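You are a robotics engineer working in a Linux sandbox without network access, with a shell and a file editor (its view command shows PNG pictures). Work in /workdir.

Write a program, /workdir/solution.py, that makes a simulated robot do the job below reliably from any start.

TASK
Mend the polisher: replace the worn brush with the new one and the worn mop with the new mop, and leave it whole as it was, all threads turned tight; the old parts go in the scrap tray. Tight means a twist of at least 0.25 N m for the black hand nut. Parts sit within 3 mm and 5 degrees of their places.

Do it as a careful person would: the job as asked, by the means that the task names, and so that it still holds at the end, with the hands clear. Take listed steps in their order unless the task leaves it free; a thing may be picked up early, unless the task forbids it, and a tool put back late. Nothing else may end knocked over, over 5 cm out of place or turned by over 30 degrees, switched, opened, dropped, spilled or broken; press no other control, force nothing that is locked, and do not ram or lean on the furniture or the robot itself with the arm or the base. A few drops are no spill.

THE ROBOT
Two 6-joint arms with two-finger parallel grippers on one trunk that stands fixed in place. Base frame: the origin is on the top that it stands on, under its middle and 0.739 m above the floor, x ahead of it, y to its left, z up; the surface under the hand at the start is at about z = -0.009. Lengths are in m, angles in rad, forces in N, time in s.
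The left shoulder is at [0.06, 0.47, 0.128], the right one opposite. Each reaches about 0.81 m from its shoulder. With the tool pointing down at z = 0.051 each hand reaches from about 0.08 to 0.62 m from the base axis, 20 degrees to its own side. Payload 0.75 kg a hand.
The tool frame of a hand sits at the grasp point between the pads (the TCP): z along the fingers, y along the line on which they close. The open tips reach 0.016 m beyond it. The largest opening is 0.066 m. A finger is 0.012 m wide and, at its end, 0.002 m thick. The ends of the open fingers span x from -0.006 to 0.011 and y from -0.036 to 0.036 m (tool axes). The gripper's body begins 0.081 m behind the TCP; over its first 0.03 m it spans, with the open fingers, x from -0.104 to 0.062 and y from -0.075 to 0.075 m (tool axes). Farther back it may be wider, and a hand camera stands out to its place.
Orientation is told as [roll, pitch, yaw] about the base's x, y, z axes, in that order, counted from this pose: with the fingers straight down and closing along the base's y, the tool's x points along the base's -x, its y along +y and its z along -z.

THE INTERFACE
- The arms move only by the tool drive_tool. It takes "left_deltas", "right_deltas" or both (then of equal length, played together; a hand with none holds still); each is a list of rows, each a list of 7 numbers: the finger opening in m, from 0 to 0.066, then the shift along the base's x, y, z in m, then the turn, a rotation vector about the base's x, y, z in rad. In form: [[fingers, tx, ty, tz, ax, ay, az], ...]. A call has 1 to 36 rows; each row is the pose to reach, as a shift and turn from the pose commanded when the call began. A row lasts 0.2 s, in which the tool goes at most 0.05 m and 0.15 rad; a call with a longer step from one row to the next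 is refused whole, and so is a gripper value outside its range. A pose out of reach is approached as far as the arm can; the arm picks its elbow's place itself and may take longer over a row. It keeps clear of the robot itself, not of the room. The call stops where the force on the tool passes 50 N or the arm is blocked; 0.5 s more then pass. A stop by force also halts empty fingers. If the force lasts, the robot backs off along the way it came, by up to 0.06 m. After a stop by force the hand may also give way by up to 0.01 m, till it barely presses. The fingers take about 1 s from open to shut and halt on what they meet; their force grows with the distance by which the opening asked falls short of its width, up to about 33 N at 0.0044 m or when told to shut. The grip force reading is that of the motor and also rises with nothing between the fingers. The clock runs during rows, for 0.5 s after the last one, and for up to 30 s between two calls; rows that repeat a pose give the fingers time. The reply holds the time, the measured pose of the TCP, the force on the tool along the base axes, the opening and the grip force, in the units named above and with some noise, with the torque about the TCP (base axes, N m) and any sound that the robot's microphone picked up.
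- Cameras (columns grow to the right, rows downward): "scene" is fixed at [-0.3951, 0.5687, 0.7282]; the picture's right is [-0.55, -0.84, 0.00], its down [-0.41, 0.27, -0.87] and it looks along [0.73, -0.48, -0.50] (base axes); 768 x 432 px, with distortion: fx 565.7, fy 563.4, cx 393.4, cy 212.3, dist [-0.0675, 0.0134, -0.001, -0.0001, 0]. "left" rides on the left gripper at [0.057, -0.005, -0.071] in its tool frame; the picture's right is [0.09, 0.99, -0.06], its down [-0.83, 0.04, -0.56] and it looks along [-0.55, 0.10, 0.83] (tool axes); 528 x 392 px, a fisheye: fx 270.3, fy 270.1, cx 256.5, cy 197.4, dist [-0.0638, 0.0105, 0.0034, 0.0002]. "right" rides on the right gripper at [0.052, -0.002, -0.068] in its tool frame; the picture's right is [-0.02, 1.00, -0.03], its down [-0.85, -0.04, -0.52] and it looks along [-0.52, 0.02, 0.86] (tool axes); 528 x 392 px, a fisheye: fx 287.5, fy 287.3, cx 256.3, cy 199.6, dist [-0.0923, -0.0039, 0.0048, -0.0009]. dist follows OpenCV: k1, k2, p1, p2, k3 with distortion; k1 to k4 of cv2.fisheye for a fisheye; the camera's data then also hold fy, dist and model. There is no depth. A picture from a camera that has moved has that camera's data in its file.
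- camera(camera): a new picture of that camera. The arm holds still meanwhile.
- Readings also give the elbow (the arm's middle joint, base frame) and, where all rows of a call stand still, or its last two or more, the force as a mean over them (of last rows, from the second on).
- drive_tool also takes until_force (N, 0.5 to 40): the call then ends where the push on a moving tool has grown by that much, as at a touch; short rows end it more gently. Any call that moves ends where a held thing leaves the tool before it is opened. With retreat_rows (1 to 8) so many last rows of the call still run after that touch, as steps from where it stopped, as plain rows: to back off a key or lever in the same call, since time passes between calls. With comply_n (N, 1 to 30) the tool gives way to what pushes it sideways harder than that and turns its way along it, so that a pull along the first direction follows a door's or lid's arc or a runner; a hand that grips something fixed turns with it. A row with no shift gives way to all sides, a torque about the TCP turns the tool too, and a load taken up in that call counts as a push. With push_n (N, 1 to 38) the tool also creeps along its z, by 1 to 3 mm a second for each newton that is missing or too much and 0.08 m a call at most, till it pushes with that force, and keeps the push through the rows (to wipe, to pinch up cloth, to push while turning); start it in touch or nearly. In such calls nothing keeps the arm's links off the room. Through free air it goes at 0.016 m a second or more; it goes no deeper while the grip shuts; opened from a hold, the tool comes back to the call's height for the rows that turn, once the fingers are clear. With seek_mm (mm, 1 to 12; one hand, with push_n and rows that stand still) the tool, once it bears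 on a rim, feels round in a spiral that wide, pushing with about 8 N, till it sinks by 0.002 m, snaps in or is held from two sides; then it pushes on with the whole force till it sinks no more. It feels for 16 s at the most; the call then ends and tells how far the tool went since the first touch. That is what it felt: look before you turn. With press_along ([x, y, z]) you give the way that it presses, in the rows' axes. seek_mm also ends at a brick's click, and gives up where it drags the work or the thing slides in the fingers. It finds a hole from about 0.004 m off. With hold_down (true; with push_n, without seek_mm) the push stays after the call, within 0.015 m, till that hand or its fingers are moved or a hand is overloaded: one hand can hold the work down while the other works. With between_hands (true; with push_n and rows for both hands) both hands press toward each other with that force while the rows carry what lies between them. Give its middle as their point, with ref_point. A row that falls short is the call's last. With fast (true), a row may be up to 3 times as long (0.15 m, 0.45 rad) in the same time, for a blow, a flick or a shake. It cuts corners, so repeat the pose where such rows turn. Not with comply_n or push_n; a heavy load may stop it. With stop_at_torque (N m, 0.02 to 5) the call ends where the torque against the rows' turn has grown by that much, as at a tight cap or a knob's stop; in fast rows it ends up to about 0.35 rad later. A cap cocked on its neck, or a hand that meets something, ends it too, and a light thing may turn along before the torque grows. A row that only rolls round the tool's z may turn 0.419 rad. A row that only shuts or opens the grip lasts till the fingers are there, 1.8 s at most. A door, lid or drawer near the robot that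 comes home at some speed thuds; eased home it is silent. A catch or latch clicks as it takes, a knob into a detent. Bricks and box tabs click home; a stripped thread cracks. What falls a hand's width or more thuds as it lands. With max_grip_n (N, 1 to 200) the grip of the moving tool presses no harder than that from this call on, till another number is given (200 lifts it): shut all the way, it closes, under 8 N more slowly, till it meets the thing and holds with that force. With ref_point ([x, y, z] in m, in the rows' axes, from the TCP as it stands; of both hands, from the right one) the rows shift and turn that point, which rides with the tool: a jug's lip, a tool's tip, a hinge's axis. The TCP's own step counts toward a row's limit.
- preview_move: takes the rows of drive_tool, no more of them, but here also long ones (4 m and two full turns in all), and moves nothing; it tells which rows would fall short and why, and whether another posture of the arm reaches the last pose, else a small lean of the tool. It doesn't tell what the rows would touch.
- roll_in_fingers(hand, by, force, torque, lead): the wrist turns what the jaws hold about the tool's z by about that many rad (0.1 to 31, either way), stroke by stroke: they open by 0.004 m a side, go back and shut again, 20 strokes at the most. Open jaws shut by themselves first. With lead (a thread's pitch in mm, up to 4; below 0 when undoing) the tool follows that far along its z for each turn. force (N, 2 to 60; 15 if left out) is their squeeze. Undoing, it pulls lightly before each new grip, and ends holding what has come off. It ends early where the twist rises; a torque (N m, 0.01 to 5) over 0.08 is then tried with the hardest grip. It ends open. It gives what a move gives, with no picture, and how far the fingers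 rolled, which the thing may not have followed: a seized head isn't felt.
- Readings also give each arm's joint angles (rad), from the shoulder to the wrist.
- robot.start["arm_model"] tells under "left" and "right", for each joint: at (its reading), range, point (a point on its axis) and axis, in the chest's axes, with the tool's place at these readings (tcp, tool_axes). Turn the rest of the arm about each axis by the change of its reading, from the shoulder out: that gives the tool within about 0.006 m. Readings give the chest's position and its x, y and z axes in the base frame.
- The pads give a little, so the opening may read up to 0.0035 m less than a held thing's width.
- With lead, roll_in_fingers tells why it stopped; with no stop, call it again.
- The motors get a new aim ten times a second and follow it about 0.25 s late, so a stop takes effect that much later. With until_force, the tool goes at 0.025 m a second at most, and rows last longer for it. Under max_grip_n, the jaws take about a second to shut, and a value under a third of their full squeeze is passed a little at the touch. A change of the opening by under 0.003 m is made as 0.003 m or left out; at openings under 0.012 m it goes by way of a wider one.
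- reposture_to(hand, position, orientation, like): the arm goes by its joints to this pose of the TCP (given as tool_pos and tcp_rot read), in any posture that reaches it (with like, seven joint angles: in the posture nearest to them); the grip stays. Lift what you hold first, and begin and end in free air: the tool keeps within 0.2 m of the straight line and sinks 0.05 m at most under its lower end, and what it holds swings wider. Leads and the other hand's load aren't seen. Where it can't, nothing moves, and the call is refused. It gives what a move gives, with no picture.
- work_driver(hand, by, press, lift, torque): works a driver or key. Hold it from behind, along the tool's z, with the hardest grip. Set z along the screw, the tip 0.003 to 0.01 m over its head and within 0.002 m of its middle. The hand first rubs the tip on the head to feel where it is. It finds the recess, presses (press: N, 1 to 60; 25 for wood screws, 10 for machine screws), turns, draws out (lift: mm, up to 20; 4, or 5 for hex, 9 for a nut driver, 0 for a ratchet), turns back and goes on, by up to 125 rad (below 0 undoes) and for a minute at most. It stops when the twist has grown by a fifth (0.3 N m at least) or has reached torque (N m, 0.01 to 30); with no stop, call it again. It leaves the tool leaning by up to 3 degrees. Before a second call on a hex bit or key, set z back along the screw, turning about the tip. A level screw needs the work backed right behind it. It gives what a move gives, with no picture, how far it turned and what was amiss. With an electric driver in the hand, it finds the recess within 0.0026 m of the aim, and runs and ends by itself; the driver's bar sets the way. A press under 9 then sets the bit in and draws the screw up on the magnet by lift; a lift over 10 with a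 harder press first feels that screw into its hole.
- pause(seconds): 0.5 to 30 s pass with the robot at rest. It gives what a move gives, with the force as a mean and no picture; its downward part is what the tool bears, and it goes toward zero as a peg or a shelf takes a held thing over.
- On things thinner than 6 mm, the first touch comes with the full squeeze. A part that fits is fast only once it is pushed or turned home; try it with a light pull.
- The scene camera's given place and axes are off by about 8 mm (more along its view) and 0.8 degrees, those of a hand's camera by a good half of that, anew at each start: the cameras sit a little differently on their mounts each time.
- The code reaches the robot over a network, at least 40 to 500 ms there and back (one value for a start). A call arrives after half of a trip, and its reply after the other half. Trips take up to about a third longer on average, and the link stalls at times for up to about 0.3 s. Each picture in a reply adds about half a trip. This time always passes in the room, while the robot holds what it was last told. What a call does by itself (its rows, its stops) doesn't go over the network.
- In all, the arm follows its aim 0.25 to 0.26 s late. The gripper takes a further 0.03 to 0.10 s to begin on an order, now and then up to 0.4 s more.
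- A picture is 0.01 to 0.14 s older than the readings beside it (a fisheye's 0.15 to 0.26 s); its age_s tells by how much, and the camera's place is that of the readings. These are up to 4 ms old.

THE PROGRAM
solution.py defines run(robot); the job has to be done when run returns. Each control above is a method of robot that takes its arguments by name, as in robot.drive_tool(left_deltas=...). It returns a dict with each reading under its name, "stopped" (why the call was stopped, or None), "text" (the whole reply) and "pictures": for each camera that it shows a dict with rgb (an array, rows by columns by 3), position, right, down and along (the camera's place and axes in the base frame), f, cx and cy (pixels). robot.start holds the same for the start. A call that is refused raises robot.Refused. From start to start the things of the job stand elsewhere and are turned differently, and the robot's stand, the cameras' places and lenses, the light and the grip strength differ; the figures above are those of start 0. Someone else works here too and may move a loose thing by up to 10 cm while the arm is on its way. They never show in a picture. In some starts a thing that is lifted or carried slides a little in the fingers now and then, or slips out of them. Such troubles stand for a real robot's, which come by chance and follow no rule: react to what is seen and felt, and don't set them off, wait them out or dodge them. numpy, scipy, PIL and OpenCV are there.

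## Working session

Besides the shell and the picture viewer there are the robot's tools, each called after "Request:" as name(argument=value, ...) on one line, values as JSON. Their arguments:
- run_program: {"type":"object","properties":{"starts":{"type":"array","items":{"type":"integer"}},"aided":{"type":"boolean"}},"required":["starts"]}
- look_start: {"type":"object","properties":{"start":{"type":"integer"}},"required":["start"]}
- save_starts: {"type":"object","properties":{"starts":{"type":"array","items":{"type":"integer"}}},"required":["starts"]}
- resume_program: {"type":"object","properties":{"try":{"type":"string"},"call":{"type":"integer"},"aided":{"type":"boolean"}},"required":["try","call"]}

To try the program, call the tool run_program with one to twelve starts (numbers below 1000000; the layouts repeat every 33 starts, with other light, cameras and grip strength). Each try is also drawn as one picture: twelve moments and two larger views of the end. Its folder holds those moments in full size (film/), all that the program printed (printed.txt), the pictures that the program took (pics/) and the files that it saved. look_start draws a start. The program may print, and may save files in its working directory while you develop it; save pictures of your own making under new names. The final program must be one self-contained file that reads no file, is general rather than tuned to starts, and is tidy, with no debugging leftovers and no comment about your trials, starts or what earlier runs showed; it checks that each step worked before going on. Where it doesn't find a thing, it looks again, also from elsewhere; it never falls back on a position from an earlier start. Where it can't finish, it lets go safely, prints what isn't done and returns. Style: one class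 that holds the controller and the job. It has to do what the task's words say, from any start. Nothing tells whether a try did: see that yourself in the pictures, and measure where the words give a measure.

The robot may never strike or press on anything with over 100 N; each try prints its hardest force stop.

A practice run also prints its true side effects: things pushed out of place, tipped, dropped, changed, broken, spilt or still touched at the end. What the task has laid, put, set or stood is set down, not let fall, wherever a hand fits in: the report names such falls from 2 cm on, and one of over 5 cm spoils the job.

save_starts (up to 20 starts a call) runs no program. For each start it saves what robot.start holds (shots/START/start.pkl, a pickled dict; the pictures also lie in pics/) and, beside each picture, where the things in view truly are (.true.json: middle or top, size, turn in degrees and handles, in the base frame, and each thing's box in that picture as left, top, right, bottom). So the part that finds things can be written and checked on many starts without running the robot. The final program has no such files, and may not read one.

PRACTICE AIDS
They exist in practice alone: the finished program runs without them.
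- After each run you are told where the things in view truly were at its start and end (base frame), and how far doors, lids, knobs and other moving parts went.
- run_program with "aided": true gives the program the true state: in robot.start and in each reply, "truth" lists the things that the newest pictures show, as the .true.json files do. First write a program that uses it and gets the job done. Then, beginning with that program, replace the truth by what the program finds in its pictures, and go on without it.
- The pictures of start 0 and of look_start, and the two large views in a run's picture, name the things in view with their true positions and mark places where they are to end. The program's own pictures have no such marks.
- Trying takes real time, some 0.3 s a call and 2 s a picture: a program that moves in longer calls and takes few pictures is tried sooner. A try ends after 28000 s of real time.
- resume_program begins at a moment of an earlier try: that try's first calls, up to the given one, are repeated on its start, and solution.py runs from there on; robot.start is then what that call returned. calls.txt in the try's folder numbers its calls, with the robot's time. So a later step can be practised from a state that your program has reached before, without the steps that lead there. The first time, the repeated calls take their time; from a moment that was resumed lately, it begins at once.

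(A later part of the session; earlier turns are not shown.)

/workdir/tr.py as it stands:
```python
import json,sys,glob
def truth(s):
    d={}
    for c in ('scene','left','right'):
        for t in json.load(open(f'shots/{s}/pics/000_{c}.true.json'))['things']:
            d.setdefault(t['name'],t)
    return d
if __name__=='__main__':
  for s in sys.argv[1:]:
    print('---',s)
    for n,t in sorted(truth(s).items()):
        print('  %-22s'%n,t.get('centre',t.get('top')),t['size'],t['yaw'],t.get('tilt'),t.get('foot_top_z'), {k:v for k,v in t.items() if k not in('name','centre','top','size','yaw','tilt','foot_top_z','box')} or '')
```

```bash
cd /workdir && sed -n 1,300p src/c_job.py
```

```text
    def calibrate_round(self, arm, point):
        """Calibrates the arm on pictures taken from all round a point; returns them."""
        heading, views = self.heading(arm, point), []
        for back, aside, above, lean, roll in [
                (0.15, 0, 0.12, 0.1, 0), (0.07, 0.07, 0.06, 0.2, -0.7), (0.03, 0.09, 0.09, 0.35, -1.2),
                (0.06, 0.04, 0.12, 0.4, -0.6), (0.08, 0, 0.08, 0.5, 0), (0.04, -0.09, 0.08, 0.3, 1.2),
                (0.08, -0.08, 0.05, 0.2, 0.7), (0.13, 0, 0.02, 0.1, 0), (0.09, 0, -0.01, 0.55, 0),
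                (0.05, 0, 0.055, 0.3, 0)]:
            spot = point + turn(heading * UP) @ [-back, aside, above]
            self.line(arm, spot, tool_axes(heading, max(lean, self.lean_for(arm, spot)), roll))
            views.append(self.look(arm))
        return self.calibrate(arm, views)

    def views_from(self, arm, spot):
        """Two pictures from one spot, with the camera swung to either side."""
        self.travel(arm, spot)
        arm.opening, views = WIDE_OPEN, []
        for angle in (-0.75, 0.75):
            self.roll(arm, angle)
            views.append(self.look(arm))
        self.roll(arm, 0)
        return views

    def find_polisher(self):
        """Roughly where the spindle's tip is, going by the polisher's green body."""
        arm = self.right
        ground = lattice(0.35 + span(0.25, 0.004), span(0.35, 0.004), [0.04])[:, :, 0]
        for spot in ([0.22, -0.22, 0.34], [0.25, -0.12, 0.36], [0.32, -0.25, 0.34]):
            self.travel(arm, np.array(spot), tool_axes(self.heading(arm, spot), 0.15))
            colours, shown = plan_view(self.look(arm), ground)
            greenness = np.log(colours + 8) @ [-0.7, 1, -0.3]
            green = shown & (greenness > np.percentile(greenness[shown], 75) + 0.1)
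            cover = cv2.GaussianBlur(green * 1.0, (0, 0), 10)
            if cover.max() > 0.25:
                body = green & (np.linalg.norm(ground - ground.reshape(-1, 3)[cover.argmax()], axis=2) < 0.15)
                return np.r_[np.percentile(ground[body][:, :2], [3, 97], axis=0).mean(0), 1e-3 * SPINDLE_HEIGHT]
        raise RuntimeError("the polisher isn't to be seen")

    def seat(self, part):
        """The state of a part that is on the spindle, or of the next one once it is there."""
        below = self.mounted[:self.mounted.index(part)] if part in self.mounted else self.mounted
        top = stack_top(below + [part]) + self.nut_rise * (part is NUT)
        return np.r_[on_part(self.spindle, top * UP), self.spindle[3:]]

    def adopt(self, *fits):
        """Takes the best of these fits of the stack for true; tells whether it is good enough for that."""
        fit = max(fits, key=lambda other: other.score)
        self.note('stack', fit.state[[0, 1, 2, 6]], [(len(f.parts), round(float(f.score), 2), round(float(getattr(f, 'nut', 0)), 2)) for f in fits], 'rise', 1e3 * (getattr(fit, 'nut_top', np.nan) - self.spindle[2]) / self.scale - 4.5)  #D
        if fit.score > 0.25:
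            self.mounted = fit.parts
            self.spindle = np.r_[fit.state[:2], self.spindle[2], fit.state[3:]]
            if NUT in fit.parts:
                self.nut_rise = 1e3 * (fit.nut_top - self.spindle[2]) / self.scale - stack_top(fit.parts)
        return fit.score > 0.25

    def on_spindle(self, part):
        """Looks afresh where the spindle is, and tells whether this part is the top one on it."""
        below = [other for other in self.mounted if other is not part]
        for across in (0.012, 0.12, 0.012, 0.06, 0.012):
            views = self.views_from(self.right, self.spindle[:3] + 0.045 * UP)
            found = self.adopt(*(fit_stack(parts, self.spindle, views, across, 0.002)
                                 for parts in (below, below + [part])))
            if found and across < 0.02:
                return part in self.mounted
            if not found and across > 0.1:
                self.spindle[:2] = self.find_polisher()[:2]
        raise RuntimeError("the spindle doesn't look as it should")

    def survey(self):
        for arm in (self.left, self.right):
            self.command_pose(arm, *self.rest_pose(arm))
        self.spindle[:3] = self.find_polisher()
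        views = self.calibrate_round(self.right, self.spindle[:3])
        fit = fit_stack(self.mounted, self.spindle, views, 0.05, 0.026, 0.03)
        if not self.adopt(fit):
            raise RuntimeError("the polisher's spindle isn't to be seen")
        self.spindle = fit.state
        self.board = self.spindle[2] - 1e-3 * self.scale * SPINDLE_HEIGHT
        self.rest(self.right)
        self.calibrate_round(self.left, np.array([0.33, 0.22, 0.2]))
        self.rest(self.left)

    def rest_pose(self, arm):
        spot = np.array([0.3, 0.8 * arm.shoulder[1], 0.3])
        return spot, tool_axes(self.heading(arm, spot))

    def rest(self, arm):
        self.travel(arm, *self.rest_pose(arm))

    def fit_lying(self, part, views, near, across):
        """The state of a part that lies upright near a point, if the pictures show it there."""
        state = np.r_[near[:2], self.board + self.height(part), 0, 0, 0, self.scale]
        state = best_shift(part, state, views, across, 0.009, 0.003)
        tilts = [(0, 0)] + [0.17 * np.array([np.cos(way), np.sin(way)]) for way in np.arange(6) * np.pi / 3]
        fits = [best_shift(part, np.r_[state[:3], tilt, 0, self.scale], views, 0.003, 0.003, 0.0015) for tilt in tilts]
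        state = max(fits, key=lambda fit: agreement(part, fit, views)[0])
        state = refine(part, state, views, [0.005, 0.005, 0.005, 0.1, 0.1, 0.5, 0])
        if np.hypot(*state[3:5]) * part.radius < 3:
            state = refine(part, state * [1, 1, 1, 0, 0, 1, 1], views, [0.005, 0.005, 0.005, 0, 0, 0.5, 0], (3, 2, 2))
        self.note('lying', part.name, state[:5], agreement(part, state, views), colouring(part, state, views), self.robot.truth.get(NAMES[part.name]))  #D
        if colouring(part, state, views)[0] > part.tint and agreement(part, state, views)[0] > 0.3:
            return state
        return None

    def find_lying(self, arm, part):
        """Looks for a part on the table: where it was last, or else from higher up; then from close by."""
        side = np.sign(arm.shoulder[1])
        lookouts = [np.array([x, side * y, 0.25]) for x, y in [(0.27, 0.31), (0.18, 0.17), (0.33, 0.38), (0.35, 0.24)]]
        for lookout in [None] * self.reaches(arm, self.places.get(part)) + lookouts:
            if lookout is None:
                state = self.places[part]
            else:
                state = self.fit_lying(part, self.views_from(arm, lookout), lookout + [0.06, -0.06 * side, 0], 0.27)
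            for _ in range(3):
                if not self.reaches(arm, state):
                    break
                spot = kept_off(kept_off(state[:2], self.spindle[:2], 0.14), np.zeros(2), TRUNK_BERTH)
                near, views = state, self.views_from(arm, np.r_[spot, self.board + 0.06 + self.height(part)])
                state = self.fit_lying(part, views, near, 0.025)
                if state is not None:
                    self.places[part] = state[:3] - self.height(part) * UP
                    return state
                state = self.fit_lying(part, views, near, 0.13)
        return None

    def reaches(self, arm, point):
        """Whether a point on the table is known, near enough for this arm and not behind the polisher."""
        if point is None or self.near_polisher(point, 0.08):
            return False
        way, to_spindle = point[:2] - arm.shoulder[:2], self.spindle[:2] - arm.shoulder[:2]
        behind = self.near_polisher(arm.shoulder[:2] + way * min(1, to_spindle @ way / (way @ way)), 0.07)
        return bool(np.linalg.norm(way) < 0.63 and not behind)

    def fit_tray(self, views, least):
        """Finds the red tray's middle and the direction of its length; tells whether the pictures show it."""
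        ground = lattice(0.33 + span(0.33, 0.003), -0.33 + span(0.3, 0.003), [self.board + 0.025])[:, :, 0]
        red, other = False, False
        for view in views:
            colours, shown = plan_view(view, ground)
            red, other = red | shown & (redness(colours) > 0.7), other | shown
        evidence, window, fits = np.where(red, 1.0, -0.4 * other), lattice(*[span(0.15, 0.003)] * 2), []
        for angle in np.radians(np.arange(-90, 90, 3)):
            along = np.array([np.cos(angle), np.sin(angle)])
            inside = np.all(np.abs(window @ [along * [1, -1], along[::-1]]) < TRAY_SIZE / 2, axis=2)
            score = cv2.filter2D(evidence, -1, inside / inside.sum(), borderType=cv2.BORDER_CONSTANT)
            if self.tray:
                off = np.linalg.norm(ground[..., :2] - self.tray[0], axis=2) + 0.1 * np.linalg.norm(along - self.tray[1])
                score -= 3 * np.minimum(off, 0.01) + 0.1 * off
            fits.append((score.max(), ground.reshape(-1, 3)[score.argmax(), :2], along))
        score, *tray = max(fits, key=lambda fit: fit[0])
        self.note('tray', score, tray, self.robot.truth.get('scrap tray')); cv2.imwrite(f'tray{self.robot.n}.png', (evidence * 127 + 127).astype(np.uint8))  #D
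        found = score > least
        self.tray = tray if found else self.tray
        return found

    def find_tray(self):
        for spot in ([0.29, -0.34, 0.27], [0.35, -0.32, 0.3], [0.25, -0.28, 0.32]):
            if self.fit_tray(self.views_from(self.right, np.array(spot)), 0.3 if self.tray else 0.55):
                return
        raise RuntimeError("the scrap tray isn't to be seen")

    def tray_spot(self, part):
        """Each worn part has one half of the tray."""
        middle, along = self.tray
        return np.r_[middle + (0.052 if part is WORN_MOP else -0.052) * along, self.board + 0.004]

    def free_spot(self, arm, wish, radius):
        """A flat, bare spot near the wished one, in good reach and clear of the trunk and the polisher."""
        views = self.views_from(arm, np.r_[np.add(wish, [0.03, 0]), 0.18])
        ground = lattice(0.15 + span(0.15, 0.002), span(0.22, 0.002) - 0.06, [self.board - 0.005])[:, :, 0]
        edges = np.max([crispness(view, ground) for view in views], 0)
        beside = ground - self.spindle[:3]
        lines = (beside @ [1, slope, 0] + 0.16 + off for slope in span(0.2, 0.02) for off in span(0.04, 0.002))
        on_board = max(lines, key=lambda line: edges[np.abs(line) < 0.003].clip(0, 0.1).mean())
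        bare = (edges >= 0) & ((edges < 0.04) | (np.abs(on_board) < 0.012))
        room = 0.002 * cv2.distanceTransform(np.pad(bare, 1).astype(np.uint8), cv2.DIST_L2, 5)[1:-1, 1:-1] - radius
        room = np.minimum(room, np.maximum(on_board - 0.012, -on_board - radius))
        to_wish, to_trunk, to_spindle, to_right, to_own = (
            np.linalg.norm(ground[..., :2] - point[:2], axis=2)
            for point in (wish, (0, 0), self.spindle, self.right.shoulder, arm.shoulder))
        room[(to_trunk < TRUNK_BERTH) | (to_spindle < 0.165) | (to_right < 0.28) | (to_right > 0.58) | (to_own > 0.58)] = -1
        best = (np.minimum(room, 0.018) + 0.4 * np.minimum(to_trunk, 0.15) - 0.1 * to_wish).argmax()
        self.note('spot', ground.reshape(-1, 3)[best], room.flat[best], on_board.flat[best]); self.bare = cv2.circle(np.dstack([bare * 255, bare * 255 * (np.abs(on_board) > .002), (edges >= 0) * (room > -1) * 255]).astype(np.uint8), tuple(map(int, np.unravel_index(best, room.shape)[::-1])), int(radius / .002), (0, 160, 0), 1); cv2.imwrite(f'bare{self.robot.n}.png', self.bare)  #D
        if room.flat[best] < 0:
            raise RuntimeError("there is no free place on the table")
        return np.r_[ground.reshape(-1, 3)[best, :2], self.board - BOARD_THICKNESS * (on_board.flat[best] < 0)]

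    # Handling parts

    def grip_pose(self, part, state, heading, lean):
        """The tool's pose with the fingers round a part's top tier, as deep as they go."""
        axis = part_axes(state)[:, 2]
        axes = turn_onto(UP, axis) @ tool_axes(heading, lean)
        waist = -0.5e-3 * self.scale * part.tiers[0][1]
        depth = self.height(NUT) - 0.002 if part is NUT else 2 * waist
        beyond = (depth - waist - TIP_HALF_WIDTH * abs(np.sin(lean))) / np.cos(lean)
        return state[:3] - waist * axis - axes @ (FINGER_TIP - beyond * UP), axes

    def hits_stack(self, position, axes):
        """Whether the hand's body would meet the spindle or the discs on it."""
        discs = circle(NEW_MOP.radius, stack_top(self.mounted[:3]) - 12)[0]
        points = (on_part(self.spindle, np.r_[discs, np.outer(np.arange(0, -90, -10), UP)]) - position) @ axes
        return np.any(np.all((HAND_BODY[0] < points) & (points < HAND_BODY[1]), axis=1))

    def reach_down(self, arm, position, axes, point, within, above=0.018):
        """Comes down to just above a pose, keeping one point of the tool over its place there."""
        riding = axes.T @ (point - position)
        self.line(arm, position + above * UP, axes, 0.006)
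        self.centre(arm, riding, point, 2 * within)
        self.shift(arm, (position[2] + 0.003 - self.pose(arm)[0][2]) * UP, 0.005)
        self.centre(arm, riding, point, within)

    def grasp(self, arm, part, state, lean):
        poses = [self.grip_pose(part, state, self.heading(arm, state) + swing, lean)
                 for swing in sorted(span(2.4, 0.3), key=abs)]
        position, axes = min(poses, key=lambda pose: self.hits_stack(*pose))
        if self.hits_stack(position, axes):
            raise RuntimeError(f"the {part.name} lies too near the polisher")
        width = 2e-3 * self.scale * part.tiers[0][0]
        arm.opening = width + (0.009 if part is FLANGE else 0.014)
        self.travel(arm, position + 0.03 * UP, axes)
        self.reach_down(arm, position, axes, state[:3], 0.001)
        for _ in range(3):
            too_high = self.pose(arm)[0][2] - position[2]
            if too_high > 0.0007:
                self.shift(arm, -min(too_high + 0.0005, 0.004) * UP)
        self.show(arm, 'grasp', (position, axes), NAMES[part.name])  #D
        if self.pose(arm)[0][2] > position[2] + 0.004:
            raise RuntimeError(f"the fingers don't get down round the {part.name}")
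        self.set_fingers(arm, 0)
        if abs(arm.gap + 0.002 - width) > 0.0035:
            raise RuntimeError(f"the fingers didn't get the {part.name}")
        self.hold(arm, part, state)

    def hold(self, arm, part, state):
        """Notes where in the hand a part is: its top, and its axes with y along the fingers' closing."""
        position, axes = self.pose(arm)
        axis = unit(axes.T @ part_axes(state)[:, 2] * [1, 0, 1])
        arm.held = SimpleNamespace(part=part, top=axes.T @ (state[:3] - position) * [1, 0, 1],
                                   axes=np.c_[np.cross([0, 1, 0], axis), [0, 1, 0], axis])

    def check_grip(self, arm):
        """Looks how the held part sits in the fingers now; returns the picture with the part left out."""
        held, view = arm.held, self.look(arm)
        close = SimpleNamespace(**{**vars(view), "eye": held.axes.T @ (arm.camera.eye - held.top),
                                   "axes": held.axes.T @ arm.camera.axes})
        shifts = lattice(span(0.005, 0.0007), [0], span(0.012, 0.0007)).reshape(-1, 3)
        fits = []
        for tilt in span(0.3, 0.1):
            for turned in range(1 + (held.part is NUT)):
                state = np.r_[0, 0, 0, 0, tilt, np.pi / 6 * turned, self.scale]
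                state[:3] = shifts[agreement(held.part, state, [close], shifts).argmax()]
                fits.append(refine(held.part, state, [close], [0.002, 0.0003, 0.003, 0, 0, 0.3, 0], (3, 3, 2, 2)))
        state = max(fits, key=lambda fit: agreement(held.part, fit, [close])[0] - 0.5 * abs(fit[4]))
        self.note('inhand', held.part.name, (state[:6] * 1e3).round(1), agreement(held.part, state, [close]), self.robot.truth.get(NAMES[held.part.name]))  #D
        if agreement(held.part, state, [close])[0] < 0.2:
            raise RuntimeError(f"the {held.part.name} doesn't sit right in the fingers")
        held.top, held.axes = held.top + held.axes @ state[:3], held.axes @ turn([state[3], state[4], 0])
        rim = project(close, on_part(state, 1.1 * outline(held.part, state, close)[0]))
        cv2.fillConvexPoly(view.clear, cv2.convexHull(rim.astype(np.int32)), 0)
        return view

    def foot(self, arm):
        """The middle of the held part's underside, in tool axes."""
        return arm.held.top - self.height(arm.held.part) * arm.held.axes[:, 2]

    def foot_level(self, arm):
        position, axes = self.pose(arm)
        return position[2] + axes[2] @ self.foot(arm)

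    def upright_pose(self, arm, foot):
        """The tool's pose at which the held part stands upright on this point."""
        for swing in np.arange(0, 2, 0.25):
            axes = turn((self.heading(arm, foot) + swing) * UP) @ arm.held.axes.T
            position = foot - axes @ self.foot(arm)
            if needed_lean(arm, position + 0.04 * UP, axes, 0.004) >= 0:
                break
        return position, axes

    def lower(self, arm, level):
        """Lowers the held part till it bears on something; tells how far above the level that is."""
        first = above = self.foot_level(arm) - level
        halts = 0
        while above > -0.015 and halts < (1 if above < 0.002 or arm.force[2] > 20 else 3):
            step = 0.004 if first - above < 0.025 else np.clip(above, 0.004, 0.01)
            self.shift(arm, -step * UP, 0.004)
            before, above = above, self.foot_level(arm) - level
            halts = halts + 1 if before - above < 0.35 * step else 0
            self.show(arm, f'lower {above * 1e3:.1f} {((self.pose(arm)[0] + self.pose(arm)[1] @ self.foot(arm) - self.spindle[:3])[:2] * 1e3).round(1)}', None, NAMES[arm.held.part.name])  #D
        return above

    def draw_up(self, arm, level):
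        """Lifts the held part straight up till its foot is at this level."""
        position, axes = self.pose(arm)
        way = max(level - self.foot_level(arm), 0.008)
        arm.goal = arm.joints
        for lift in np.linspace(0.008, way, int(way / 0.03) + 2):
            self.line(arm, position + lift * UP, axes, 0.008, free=False)
            self.show(arm, 'up', (position + lift * UP, axes), NAMES[arm.held.part.name])  #D
            if self.pose(arm)[0][2] < position[2] + lift - 0.012:
```

```bash
cd /workdir && sed -n 300,590p src/c_job.py
```

```text
            if self.pose(arm)[0][2] < position[2] + lift - 0.012:
                raise RuntimeError(f"the {arm.held.part.name} sticks on the spindle")

    def let_go(self, arm):
        """Stops pressing, opens the fingers a little and draws the hand straight up into the clear."""
        self.bear(arm, -0.5)
        self.set_fingers(arm, max(arm.gap, 0.025) + 0.014)
        position, axes = self.pose(arm)
        clear = self.spindle[2] + 0.045 if self.near_polisher(position, 0.06) else self.board + 0.07
        self.line(arm, np.maximum(position + 0.01 * UP, [-1, -1, clear]), axes, 0.015)

    def set_down(self, arm, spot):
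        """Carries the held part to a spot and lowers it till it stands."""
        part = arm.held.part
        self.travel(arm, *self.upright_pose(arm, spot + 0.02 * UP))
        self.line(arm, *self.upright_pose(arm, spot + 0.007 * UP), 0.007)
        self.lower(arm, spot[2])
        self.places[part] = spot
        self.let_go(arm)

    def carry_to_tray(self, part):
        """Carries a worn part over its spot in the tray, following the tray if that was moved."""
        arm, views = self.right, []
        for _ in range(3):
            spot = self.tray_spot(part)
            self.travel(arm, *self.upright_pose(arm, spot + 0.1 * UP))
            views.append(self.check_grip(arm))
            self.fit_tray(views, 0.0)
            if np.linalg.norm(self.tray_spot(part) - spot) < 0.008:
                break
        return spot

    def lift(self, arm, part, state, lean):
        """Grasps a lying part and looks, just above the table, whether it sits well."""
        self.grasp(arm, part, state, lean)
        self.shift(arm, 0.012 * UP)
        self.check_grip(arm)

    def hand_over(self, part):
        """The left hand fetches a part and stands it where the right hand reaches it."""
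        arm = self.left
        self.rest(self.right)
        spot = self.free_spot(arm, HANDOVER, 1e-3 * self.scale * part.radius)
        state = self.find_lying(arm, part)
        if state is None:
            raise RuntimeError(f"the {part.name} isn't to be seen lying upright")
        self.lift(arm, part, state, self.lean_for(arm, state[:3]))
        self.set_down(arm, spot)
        self.rest(arm)
        self.check('handed')  #D

    def pick_up(self, part):
        """Takes a lying part into the right hand, with the lean that it needs over the spindle."""
        arm = self.right
        state = self.find_lying(arm, part) if self.reaches(arm, self.places.get(part)) else None
        if state is None:
            self.hand_over(part)
            self.on_spindle(part)
            state = self.find_lying(arm, part)
        if state is None:
            raise RuntimeError(f"the {part.name} isn't where the left hand stood it")
        self.lift(arm, part, state, max(self.spindle_lean(part), self.lean_for(arm, state[:3])))

    def spindle_lean(self, part):
        return self.lean_for(self.right, self.spindle[:3] + (self.height(part) + 0.022) * UP)

    def slide_on(self, part):
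        """Slides the held part over the spindle's tip and down to its seat."""
        arm, tip = self.right, self.spindle[:3]
        seat = self.seat(part)[2] - self.height(part)
        self.travel(arm, *self.upright_pose(arm, tip + 0.022 * UP))
        self.check('over spindle')  #D
        for tries, aside in enumerate([(0, 0), (0, 0), (1, 0), (-1, 0), (0, 1), (0, -1)]):
            self.check_grip(arm)
            aim = tip + 0.0012 * np.r_[aside, 0]
            self.reach_down(arm, *self.upright_pose(arm, aim), aim, 0.0006 if part is NUT else 0.0008, 0.008)
            if -0.008 < self.lower(arm, seat) < min(0.006, tip[2] - seat - 0.0027 + 0.0004 * tries):
                self.mounted = self.mounted + [part]
                return self.let_go(arm)
            self.draw_up(arm, tip[2] + 0.02)
        raise RuntimeError(f"the {part.name} doesn't go down the spindle")

    # The nut

    def over_nut(self):
        """Puts the open fingers round the nut; tells how long a stroke they can make without cocking it."""
        arm = self.right
        head, lean = on_part(self.seat(NUT), -6.5 * UP), self.lean_for(arm, self.spindle[:3] + 0.012 * UP)
        axes = tool_axes(self.heading(arm, head), lean)
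        arm.opening = NUT_OPENING
        self.travel(arm, head + 0.035 * UP, axes)
        self.reach_down(arm, head - 0.003 * axes[:, 2], axes, head, 0.001)
        return min(2.4, 0.22 / max(lean, 0.01))

    def face_nut(self, beside=0.0):
        """Looks how high the nut stands and follows it there, to have it on the wrist's axis or just beside it."""
        arm = self.right
        self.roll(arm, 0)
        if not self.adopt(fit_stack(self.mounted, self.spindle, [self.look(arm)], 0.008, 0)):
            raise RuntimeError("the nut isn't on the spindle")
        head = on_part(self.seat(NUT), -6.5 * UP)
        for tries in range(3):
            arm.goal, too_low = arm.joints, head[2] + 0.0075 - self.pose(arm)[0][2]
            if abs(too_low) > 0.003:
                self.shift(arm, too_low * UP)
            elif tries:
                break
            position, axes = self.pose(arm)
            self.centre(arm, np.array([beside, 0, (head - position) @ axes[:, 2]]), head, 0.001)

    def twist(self):
        """The clockwise torque with which the right wrist bears on the nut."""
        return -self.right.torque @ forward(self.right, self.right.joints)[1][:, 2]

    def stroke(self, length, force, weight=0.0, **options):
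        """Turns the nut clockwise by about this angle and lets go of it; tells whether it met a stop."""
        arm = self.right
        self.roll(arm, -length / 2)
        self.set_fingers(arm, 0, force)
        if weight:
            self.bear(arm, weight)
        stopped = self.roll(arm, length / 2, **options)
        self.show(arm, f'stroke {length:.2f} twist {self.twist():.2f} q6 {arm.joints[5]:.2f} rise {self.nut_rise:.1f} pol {self.robot.truth.get("shoe polisher", {}).get("yaw")}', None, 'black hand nut')  #D
        if weight:
            self.bear(arm, 0.0)
        self.set_fingers(arm, NUT_OPENING)
        self.take_command(arm)
        return stopped

    def lifts_off(self):
        """Pulls lightly at the nut; keeps hold of it if it comes."""
        arm = self.right
        self.set_fingers(arm, 0)
        self.hold(arm, NUT, self.seat(NUT))
        arm.goal = arm.joints
        if self.shift(arm, 0.012 * UP, 0.004) < 0.01:
            return True
        self.bear(arm, 0.3)
        self.set_fingers(arm, NUT_OPENING)
        return False

    def unscrew_nut(self):
        """Undoes the nut and ends holding it. Bearing down at first keeps the polisher from turning along."""
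        short, lowest = self.over_nut(), np.inf
        for _ in range(50):
            self.face_nut()
            lowest = min(lowest, self.nut_rise)
            threaded = 2 * np.pi * (SURELY_THREADED - self.nut_rise) / THREAD_PITCH
            if self.nut_rise < min(lowest + 0.6, 1.5):
                self.stroke(-0.45, FULL_GRIP, 3.0, pace=0.1)
            elif threaded < -np.pi and self.lifts_off():
                return
            self.stroke(-np.clip(threaded, short, FULL_STROKE), LIGHT_GRIP)
        raise RuntimeError("the nut doesn't come off")

    def tighten_nut(self):
        """Turns the nut on in small steps with the middle of the pads; tells the twist that it reached."""
        arm, twists = self.right, [0.0]
        self.face_nut(FINGER_TIP[0])
        self.set_fingers(arm, 0)
        self.bear(arm, 3.0)
        while len(twists) < 15 and np.mean(twists[-2:]) < TIGHT_TWIST:
            self.roll(arm, arm.goal[5] + 0.02)
            twists.append(self.twist())
            self.show(arm, f'tighten twist {self.twist():.2f} q6 {arm.joints[5]:.3f} lag {arm.command[5] - arm.joints[5]:.3f} pol {self.robot.truth.get("shoe polisher", {}).get("yaw")}', None, 'black hand nut')  #D
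        self.bear(arm, 0.0)
        self.set_fingers(arm, NUT_OPENING)
        return np.convolve(twists, [0.5, 0.5]).max()

    def run_nut_down(self):
        """Starts the nut on its thread and turns it with a light grip, at last slowly, till it sits firmly."""
        short, rises, stopped = self.over_nut(), [np.inf, np.inf], False
        self.check('at nut')  #D
        for _ in range(50):
            self.face_nut()
            rises.append(self.nut_rise)
            if rises[-1] < 1.5 and (stopped or rises[-1] > rises[-3] - 0.4):
                if self.tighten_nut() > SEATED_TWIST:
                    return
                self.face_nut()
            if rises[-1] > max(rises[2] - 1.2, SURELY_THREADED):
                if stopped:
                    self.stroke(-short, LIGHT_GRIP)
                length, weight, pace = short, 1.3, 0.2
            elif rises[-1] > 2.3:
                length, weight, pace = FULL_STROKE, 0.6, 0.39
            else:
                length, weight, pace = 2.7, 0.7, 0.08
            stopped = self.stroke(length, LIGHT_GRIP, weight, pace=pace, stop_at_torque=0.15)
        raise RuntimeError("the nut doesn't run down its thread")

    # The job

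    def remove(self, part):
        """Takes the top part off the spindle: a worn one into the tray, another one to the table."""
        arm = self.right
        if part in PARKING:
            spot = self.free_spot(arm, PARKING[part], 0.025)
        else:
            self.find_tray()
            spot = self.tray_spot(part)
        if self.on_spindle(part):
            self.places[part] = spot
            if part is NUT:
                self.unscrew_nut()
            else:
                self.grasp(arm, part, self.seat(part), self.spindle_lean(part))
            self.draw_up(arm, self.spindle[2] + 0.014)
            self.mounted = self.mounted[:-1]
        else:
            self.pick_up(part)
        if part not in PARKING:
            spot = self.carry_to_tray(part)
        self.set_down(arm, spot)
        state = self.find_lying(arm, part)
        if state is None or np.linalg.norm(state[:2] - spot[:2]) > 0.025:
            raise RuntimeError(f"the {part.name} doesn't lie where it was put")

    def mount(self, part):
        """Puts a part on the spindle."""
        if part not in self.mounted:
            self.pick_up(part)
            self.slide_on(part)
        if not self.on_spindle(part):
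            raise RuntimeError(f"the {part.name} isn't on the spindle")

    def fasten(self, nut):
        self.mount(nut)
        self.run_nut_down()
        if not any(self.tighten_nut() > least for least in (FIRM_TWIST, FIRM_TWIST, LEAST_TWIST, LEAST_TWIST)):
            raise RuntimeError("the nut doesn't get tight")
        self.let_go(self.right)
        if not self.on_spindle(nut) or self.nut_rise > 2:
            raise RuntimeError("the nut doesn't sit on the flange")

    def free_hands(self):
        """Stands whatever a hand holds in a safe place, and takes both hands clear."""
        for arm in (self.left, self.right):
            part = arm.held.part if arm.held else None
            if part is None or part in self.mounted:
                if part:
                    self.lower(arm, self.seat(part)[2] - self.height(part))
                self.let_go(arm)
            else:
                if self.near_polisher(self.pose(arm)[0], 0.06):
                    self.draw_up(arm, self.spindle[2] + 0.014)
                self.set_down(arm, self.places[part])
            self.rest(arm)

    def attempt(self, step, *parts):
        """Does a step, starting it afresh after any trouble; tells whether it worked in the end."""
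        for tries in range(MOST_TRIES + 1):
            try:
                if tries:
                    self.free_hands()
                    if tries == MOST_TRIES:
                        break
                    for part in parts:
                        self.on_spindle(part)
                step(*parts)
                self.check(f'{step.__name__} {[part.name for part in parts]}')  #D
                return True
            except (RuntimeError, ValueError, self.robot.Refused) as trouble:
                print(f"Trouble: {trouble}.")
                if isinstance(trouble, self.robot.Refused):
                    self.forget_commands()
                self.note('TROUBLE', trouble); _tb.print_exc(file=self.robot.out); self.check('trouble')  #D
        return False

    def mend(self):
        steps = [(self.survey, (), "find the polisher")]
        steps += [(self.remove, (part,), f"take the {part.name} off") for part in (NUT, FLANGE)]
        steps += [(self.remove, (part,), f"put the {part.name} in the tray") for part in (WORN_MOP, WORN_BRUSH)]
        steps += [(self.mount, (part,), f"put the {part.name} on") for part in (NEW_BRUSH, NEW_MOP, FLANGE)]
        steps += [(self.fasten, (NUT,), "screw the hand nut on tight")]
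        undone, stuck = [], False
        for step, parts, words in steps:
            if stuck or not self.attempt(step, *parts):
                undone.append(words)
                stuck = stuck or step != self.remove or parts[0] in self.mounted
        if not stuck:
            self.attempt(self.free_hands)
        print("Not done: " + "; ".join(undone) + "." if undone else "The polisher is mended.")


def run(robot):
    PolisherMender(robot).mend()
```

```bash
cd /workdir && cat mk.sh && ./mk.sh x7 && (timeout 550 python dev/mock.py 27 31 28 6 15 22 11 16 2>&1 | tail -60)
```

```text
#!/bin/bash
cd /workdir; cat src/a_head.py src/b_motion.py src/c_job.py dev/wrap.py dev/$1.py > solution.py; python3 -c "import solution"; date
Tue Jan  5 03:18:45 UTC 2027
Trouble: there is no free place on the table.
Trouble: there is no free place on the table.
Trouble: there is no free place on the table.
Trouble: there is no free place on the table.
Trouble: there is no free place on the table.
Trouble: there is no free place on the table.
Trouble: there is no free place on the table.
Trouble: there is no free place on the table.
Not done: put the new brush on; put the new mop on; put the flange on; screw the hand nut on tight.
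27 t 598 pics 87 elbow -0.490 on: [] rise -206.1 cpu 20
Trouble: there is no free place on the table.
Trouble: there is no free place on the table.
Trouble: there is no free place on the table.
Trouble: there is no free place on the table.
Trouble: there is no free place on the table.
Trouble: there is no free place on the table.
Trouble: there is no free place on the table.
Trouble: there is no free place on the table.
Not done: put the new brush on; put the new mop on; put the flange on; screw the hand nut on tight.
31 t 587 pics 87 elbow -0.490 on: [] rise -193.1 cpu 20
The polisher is mended.
28 t 795 pics 112 elbow -0.492 on: ['flange', 'hand nut', 'new brush', 'new mop'] rise 0.0 cpu 40
The polisher is mended.
6 t 806 pics 113 elbow -0.491 on: ['flange', 'hand nut', 'new brush', 'new mop'] rise 0.0 cpu 47
The polisher is mended.
15 t 862 pics 117 elbow -0.491 on: ['flange', 'hand nut', 'new brush', 'new mop'] rise 0.0 cpu 47
The polisher is mended.
22 t 817 pics 113 elbow -0.491 on: ['flange', 'hand nut', 'new brush', 'new mop'] rise 0.0 cpu 49
The polisher is mended.
11 t 794 pics 112 elbow -0.492 on: ['flange', 'hand nut', 'new brush', 'new mop'] rise 0.0 cpu 48
Trouble: there is no free place on the table.
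Trouble: there is no free place on the table.
Trouble: there is no free place on the table.
Trouble: there is no free place on the table.
Trouble: there is no free place on the table.
Trouble: there is no free place on the table.
Trouble: there is no free place on the table.
Trouble: there is no free place on the table.
Not done: put the new brush on; put the new mop on; put the flange on; screw the hand nut on tight.
16 t 591 pics 87 elbow -0.490 on: [] rise -204.3 cpu 23
```

```bash
cd /workdir && cat dev/mock.py && cat dev/fs.py
```

```text
# crude offline stand-in: ideal arm, upright cylinders, to test the job's logic and reach
import sys,pickle,os,time; sys.path.insert(0,'/workdir')
import solution as S
from solution import *
from tr import truth
COL={'hand nut':[(25,25,25)]*2,'flange':[(120,120,125)]*2,'new mop':[(150,40,30),(225,220,205)],'worn mop':[(140,40,30),(130,115,85)],'new brush':[(200,150,60),(150,70,25)],'worn brush':[(200,150,60),(60,45,30)],'black brush':[(200,150,60),(20,20,20)],'spindle':[(150,150,155)]*4}
class Mock:
    class Refused(Exception): pass
    def __init__(s,n,events=()):
        os.chdir('/workdir'); s.start=pickle.load(open(f'shots/{n}/start.pkl','rb')); T=s.T=truth(n); s.m=PolisherMender(s); s.t=0; s.events=dict(events); s.n=0
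        p=T.get('shoe polisher') or dict(centre=([T[k] for k in ('black hand nut','worn mop','black disc brush','steel flange','worn brush') if k in T]+[dict(centre=[.36,.02])])[0]['centre'],foot_top_z=[0,.21]); s.board=p['foot_top_z'][0]; s.tip=np.r_[p['centre'][:2],p['foot_top_z'][1]]; s.s=(s.tip[2]-s.board)/.2065; s.k=s.s*1e-3
        s.P={SPINDLE:s.tip.copy()}; z=-124.5
        for q in (BLACK_BRUSH,WORN_BRUSH,WORN_MOP,FLANGE,NUT): z+=q.height; s.P[q]=s.tip+z*s.k*UP
        for q,d in ((NEW_BRUSH,(.3,.15)),(NEW_MOP,(.25,.35))):
            t=T.get(q.name); s.P[q]=np.r_[t['centre'][:2] if t else d,s.board+q.height*s.k]
        s.tray=T.get('scrap tray',dict(centre=[.35,-.32],yaw=90)); s.held={'left':None,'right':None}; s.thread=True; s.seat=s.P[NUT][2]; s.tq=0; s.minel=0; s.carry=0
        for a in (s.m.left,s.m.right): a.cmd=a.joints.copy(); a.gap=.066
    def reply(s,stop=None):
        r={'stopped':stop,'t':round(s.t,1),'text':''}
        for a in (s.m.left,s.m.right):
            p,R=forward(a,a.joints); d=a.side
            r.update({d+'_tool_pos':p,d+'_tcp_rot':Rotation.from_matrix(R@FINGERS_DOWN).as_euler('xyz'),d+'_joint angles':np.insert(a.joints,2,0),d+'_finger_gap':a.gap,d+'_wrist_force':[0,0,0],d+'_ft_torque':[0,0,s.tq]})
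        r['truth']=[dict(name=NAMES.get(q.name,'shoe polisher'),centre=p.round(3),foot_top_z=0,yaw=0,tilt=0) for q,p in s.P.items()]
        return r
    def floor(s,q):
        p=s.P[q]
        if np.hypot(*(p-s.tip)[:2])<.04:
            if np.hypot(*(p-s.tip)[:2])>.003 and p[2]-q.height*s.k>s.tip[2]-.012: return s.tip[2]
            return max(x[2] for o,x in s.P.items() if o not in (q,SPINDLE) and np.hypot(*(x-s.tip)[:2])<.01 and x[2]<p[2])+(.0075 if q is NUT else 0)
        return s.board-.009 if p[0]<s.tip[0]-.162 else s.board+.004*(p[1]<-.2)
    def reposture_to(s,hand,position,orientation,like):
        a=getattr(s.m,hand); a.cmd=a.joints=inverse(a,np.array(position),Rotation.from_euler('xyz',orientation).as_matrix()@FINGERS_DOWN,a.joints); s.t+=2; return s.reply()
    def pause(s,seconds): s.t+=seconds; return s.reply()
    def drive_tool(s,stop_at_torque=None,max_grip_n=None,**k):
        side='left' if 'left_deltas' in k else 'right'; a=getattr(s.m,side); rows=np.array(k[side+'_deltas']); p0,R0=forward(a,a.cmd); prev=(p0,R0); assert len(rows)<=36; s.t+=.7
        for row in rows:
            s.t+=.2; p,R=p0+row[1:4],turn(row[4:])@R0; dv=turn_vector(R@prev[1].T); pure=np.linalg.norm(np.cross(dv,R[:,2]))<.002 and np.linalg.norm(p-prev[0])<1e-4
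            if np.linalg.norm(p-prev[0])>.05 or np.linalg.norm(dv)>(.419 if pure else .15) or not 0<=row[0]<=.066: raise s.Refused('step')
            prev=p,R; a.cmd=inverse(a,p,R,a.cmd); old=a.joints
            a.joints=np.clip(a.joints,a.cmd-s.m.lead(a,a.cmd,np.ones(6)),a.cmd-s.m.lead(a,a.cmd,-np.ones(6))); p,R=forward(a,a.joints); h=s.held[side]
            if side=='right': s.minel=min(s.minel,(a.shoulder+turn((a.joints-a.model_joints)[0]*a.axes[0])@turn((a.joints-a.model_joints)[1]*a.axes[1])@(a.points[2]-a.points[1]))[1])
            if h and row[0]>.02:
                if not(h[0] is NUT and s.thread):
                    f=s.floor(h[0])+h[0].height*s.k
                    if s.P[h[0]][2]-f>.004: print('FALL',h[0].name,s.P[h[0]][2]-f)
                    s.P[h[0]][2]=f
                    if np.hypot(*(s.P[h[0]]-s.tip)[:2])<.006 and f-h[0].height*s.k<s.tip[2]-.001: s.P[h[0]][:2]=s.tip[:2]; s.thread=s.thread or (h[0] is NUT and NEW_MOP in s.P and np.hypot(*(s.P[NEW_MOP]-s.tip)[:2])<.006)
                h=s.held[side]=None; s.tq=0
            if not h:
                a.gap=row[0]
                if row[0]<.02:
                    tip=p+R@FINGER_TIP; c=[q for q,x in s.P.items() if q is not SPINDLE and np.hypot(*(x-tip)[:2])<.01 and .003<x[2]-tip[2]<.028]
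                    if c: q=max(c,key=lambda q:s.P[q][2]); s.held[side]=(q,R.T@(s.P[q]-p)); a.gap=2*q.tiers[0][0]*s.k-.002
                    s.t+=.9
            else:
                q=h[0]; x=p+R@h[1]; d=(a.joints-old)[5]/2/np.pi*.0015
                if q is NUT and not s.thread and d>2e-5 and np.linalg.norm(x-np.r_[s.tip[:2],s.seat+.0075])<.003: s.thread=True; s.P[q]=np.r_[s.tip[:2],s.seat+.0075]
                if q is NUT and s.thread:
                    a.joints=np.r_[old[:5],a.joints[5]]; p,R=forward(a,a.joints); x=p+R@h[1]
                    z=s.P[q][2]-d; s.tq=max(0,s.tq+(s.seat-z)*3e4) if z<s.seat+1e-7 else 0; s.P[q][2]=max(z,s.seat); s.thread=z<s.seat+.0075; fix=s.P[q][2]-x[2]
                    if stop_at_torque and s.tq>stop_at_torque: s.tq=min(s.tq,stop_at_torque+.05); a.cmd=a.joints; return s.reply('the torque grew')
                else:
                    s.P[q]=x; fix=max(0,s.floor(q)+q.height*s.k-x[2]); s.P[q]=x+fix*UP
                    if x[2]>.07 and np.hypot(*(x-s.tip)[:2])>.16 and s.events.pop('drop '+side+' '+q.name,0):
                        s.P[q][2]=s.floor(q)+q.height*s.k; s.held[side]=None; a.gap=0; a.cmd=a.joints; return s.reply('the held thing left the tool')
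                if abs(fix)>1e-4:
                    try: a.joints=inverse(a,p+fix*UP,R,a.joints)
                    except RuntimeError: a.joints=old
            for q in s.P:
                if np.linalg.norm(s.P[q]-p)<.15 and ('move '+q.name) in s.events: s.P[q]=s.P[q]+np.r_[s.events.pop('move '+q.name),0]
        return s.reply()
    def camera(s,camera):
        a=getattr(s.m,camera); p,R=forward(a,a.joints); e=(p+R@a.camera.eye).astype('f'); s.n+=1
        if not hasattr(a,'rays'): a.rays=sight_lines(a.camera.lens,lattice(np.arange(392.),np.arange(528.))[...,::-1]).reshape(-1,3).astype('f')
        D=a.rays@(R@a.camera.axes).T.astype('f'); D[:,2]=np.minimum(D[:,2],-1e-3); dep=(s.board-.005-e[2])/D[:,2]; G=e+D*dep[:,None]
        im=np.where(((G[:,0]>s.tip[0]-.162)&(G[:,0]<.48)&(np.abs(G[:,1])<.36))[:,None],[95.,105,100],[190.,170,120])
        G=(e+D*((s.board+.025-e[2])/D[:,2])[:,None]-np.r_[s.tray['centre'][:2],0])@turn(np.radians(s.tray['yaw'])*UP); im[(np.abs(G[:,0])<.065)&(np.abs(G[:,1])<.12)]=[150,38,30]
        C=[(s.tip,.08,s.board,s.board+.07,(50,85,65),())]+[(x,t[0]*s.k,x[2]+t[1]*s.k,x[2]+t[2]*s.k,COL[q.name][i],[(r*s.k,COL[q.name][0] if r>8 else (5,5,5)) for r,z in q.rings if abs(z-t[2])<2]) for q,x in s.P.items() for i,t in enumerate(q.tiers)]
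        for x,r,z0,z1,col,rings in C:
            c=np.r_[x[:2],(z0+z1)/2]-e; I=np.nonzero((D@c)**2>c@c-r*r-(z1-z0)**2/4)[0]; d=D[I]; o=(e-x)[:2]
            A=(d[:,:2]**2).sum(1); B=d[:,:2]@o; disc=B*B-A*(o@o-r*r); sq=np.sqrt(np.maximum(disc,0)); t0=(-B-sq)/A; t1=(-B+sq)/A; ta=(z1-e[2])/d[:,2]; tb=(z0-e[2])/d[:,2]
            t=np.maximum(t0,ta); ok=(disc>0)&(t<np.minimum(t1,tb))&(t<dep[I]+.02*(z0<s.board))&(t>0); cc=np.where((ta>t0)[:,None],1,.55)*np.array(col)
            for rr,c2 in rings: cc[(ta>t0)&(np.linalg.norm(o+d[:,:2]*t[:,None],axis=1)<rr)]=c2
            im[I[ok]]=cc[ok]; dep[I[ok]]=t[ok]-.02*(z0<s.board)*0
        return {'pictures':{camera:{'rgb':im.reshape(392,528,3).astype(np.uint8)}}}
if __name__=='__main__':
    Dev.calibrate=lambda s,arm,views: views
    ev=eval(os.environ.get('EV','{}'))
    for n in map(int,sys.argv[1:]):
        t0=time.time(); r=Mock(n,ev); os.makedirs('/tmp/mock',exist_ok=True); os.chdir('/tmp/mock'); S.run(r)
        print(n,'t',round(r.t),'pics',r.n,'elbow %.3f'%r.minel,'on:',[q.name for q,x in r.P.items() if np.hypot(*(x-r.tip)[:2])<.003][2:],'rise %.1f'%((r.P[NUT][2]-r.seat)*1e3),'cpu',round(time.time()-t0),flush=True)
import sys,glob,pickle; sys.path.insert(0,'/workdir/dev')
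from ov import *
def spot_views(run):
    L=load(f'/workdir/runs/{run}/log.pkl'); out=[]
    for v in L['views']:
        if 'free_spot' in v['by']:
            v=SimpleNamespace(**v); v.tone=tone(v.rgb); out.append(PolisherMender.place_view(L['state'][v.side],v))
    return L['state'],[out[i:i+2] for i in range(0,len(out),2)]
if __name__=='__main__':
    ims=[]
    for run in '019_start0 019_start8 019_start17 019_start22 020_start1 020_start2 023_start3 023_start7 023_start11 023_start13 024_start4 024_start9 024_start10 024_start12 024_start14 024_start15'.split():
        S,VV=spot_views(run)
        for views,side,wish,r in zip(VV[1:3],('right','left'),(PARKING[FLANGE],HANDOVER),(.025,.046)):
            m=Dev.__new__(Dev); vars(m).update(S); m.robot=SimpleNamespace(n=0,t=0,out=sys.stdout); m.views_from=lambda *a:views; m.note=lambda *a:None
            m.free_spot(getattr(m,side),wish,r); ims.append(m.bare)
    sheet([np.pad(i,((2,2),(2,2),(0,0))) for i in ims],6)
```

```bash
cd /workdir && cat dev/tr.py 2>/dev/null || cat tr.py; ls; ls dev; cat dev/wrap.py; cat dev/x7.py
```

```text
import json,sys,glob
def truth(s):
    d={}
    for c in ('scene','left','right'):
        for t in json.load(open(f'shots/{s}/pics/000_{c}.true.json'))['things']:
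            d.setdefault(t['name'],t)
    return d
if __name__=='__main__':
  for s in sys.argv[1:]:
    print('---',s)
    for n,t in sorted(truth(s).items()):
        print('  %-22s'%n,t.get('centre',t.get('top')),t['size'],t['yaw'],t.get('tilt'),t.get('foot_top_z'), {k:v for k,v in t.items() if k not in('name','centre','top','size','yaw','tilt','foot_top_z','box')} or '')
dev
m1.png
mk.sh
pics
runs
shots
solution.py
src
start0
tr.py
an1.py
an2.py
an3.py
an4.py
an5.py
an6.py
an7.py
ba.py
base.py
calls.py
cs.py
e1.py
e2.py
e3.py
ed.py
fing.py
fs.py
gap.py
geo.py
inh.py
jc.py
jit.py
jt.py
lo.py
mock.py
mont.py
mv.py
nt.sh
nu.py
ov.py
sizes.py
sl.py
sm.py
tw.sh
vis0.py
wrap.py
x1.py
x10.py
x2.py
x3.py
x4.py
x5.py
x6.py
x7.py
x8.py
x9.py
yaw.py


import time as _tm, pickle as _pk, os as _os, sys as _sys, traceback as _tb
np.set_printoptions(precision=4, suppress=True, linewidth=200)
NAMES={'hand nut':'black hand nut','flange':'steel flange','new mop':'new mop','worn mop':'worn mop','new brush':'new brush','worn brush':'worn brush'}
class _Spy:
    def __init__(s, robot, n=0):
        s.r=robot; s.start=robot.start; s.Refused=robot.Refused; s.n=n; s.log=[]; s.truth={}; s.t=0; s.out=open('notes.txt','w'); s.last={}; s.eat(robot.start)
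    def eat(s,rep):
        for t in rep.get('truth') or []: s.truth[t['name']]=t
        s.t=rep.get('t',s.t); s.last.update(rep)
    def __getattr__(s,name):
        def call(**kw):
            rep=getattr(s.r,name)(**kw); s.n+=1; s.eat(rep)
            f=_sys._getframe(1); st=[]
            while f and len(st)<8: st.append(f.f_code.co_name); f=f.f_back
            s.log.append((s.n,name,kw,{k:v for k,v in rep.items() if k!='pictures'},st))
            if rep.get('stopped'): print(s.n,s.t,'STOP',rep['stopped'],st[:6],file=s.out,flush=True)
            return rep
        return call
class _P(_pk.Pickler):
    def persistent_id(s,o): return o.name if isinstance(o,Shape) else None
class _U(_pk.Unpickler):
    def persistent_load(s,n): return [v for v in globals().values() if isinstance(v,Shape) and v.name==n][0]
def load(f): return _U(open(f,'rb')).load()
class Dev(PolisherMender):
    def note(s,*a): print(s.robot.n,s.robot.t,*[(x['centre'],x['foot_top_z'],x['yaw'],x['tilt']) if isinstance(x,dict) else x for x in a],file=s.robot.out,flush=True)
    def show(s,arm,tag='',goal=None,thing=None):
        p,R=s.pose(arm); t=s.robot.truth.get(thing)
        s.note(tag,'p',p,*(('e',((p-goal[0])*1e3).round(1),np.degrees(turn_vector(R@goal[1].T)).round(1)) if goal else ()),'F',arm.force,'T',arm.torque,'gap',arm.gap,*((t['centre'],t['foot_top_z'],t['yaw'],t['tilt']) if t else ()))
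    def look(s,arm):
        v=super().look(arm); v.n=s.robot.n; v.side=arm.side; v.truth=dict(s.robot.truth); v.by=[f.name for f in _tb.extract_stack()[-6:-1]]; v.mounted=list(s.mounted); v.spindle=s.spindle; v.held=arm.held and SimpleNamespace(**vars(arm.held)); _VIEWS.append({k:x for k,x in vars(v).items() if k not in('tone','field','clear')}); return v
    def follow(s,arm,path,free=0,**k):
        q0=arm.joints; r=super().follow(arm,path,free,**k); _MOVES.append((s.robot.n,arm.side,free,arm.command_known,q0,path[-1],arm.joints,arm.command,np.sign(path[-1]-(path[-2] if len(path)>1 else q0))*(np.abs(path[-1]-(path[-3] if len(path)>2 else q0))>.008),arm.trims)); return r
    def check(s,name):
        _P(open(f'ck_{s.robot.n}.pkl','wb')).dump({k:v for k,v in vars(s).items() if k!='robot'}); s.note('CHECKPOINT',name,_tm.strftime('%X'))
_VIEWS=[]; _MOVES=[]
def run(robot):
    if RESUME:
        m=Dev.__new__(Dev); vars(m).update(load(f'/workdir/runs/{RESUME[0]}/ck_{RESUME[1]}.pkl')); m.robot=_Spy(robot,RESUME[1])
    else: m=Dev(_Spy(robot))
    try: experiment(m)
    except Exception: _tb.print_exc(limit=-3,file=_sys.stdout); _tb.print_exc(file=m.robot.out)
    finally:
        _P(open('log.pkl','wb')).dump(dict(log=m.robot.log,views=_VIEWS,moves=_MOVES,state={k:v for k,v in vars(m).items() if k!='robot'})); m.robot.out.flush()
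RESUME=None
def experiment(m):
    m.mend()
```

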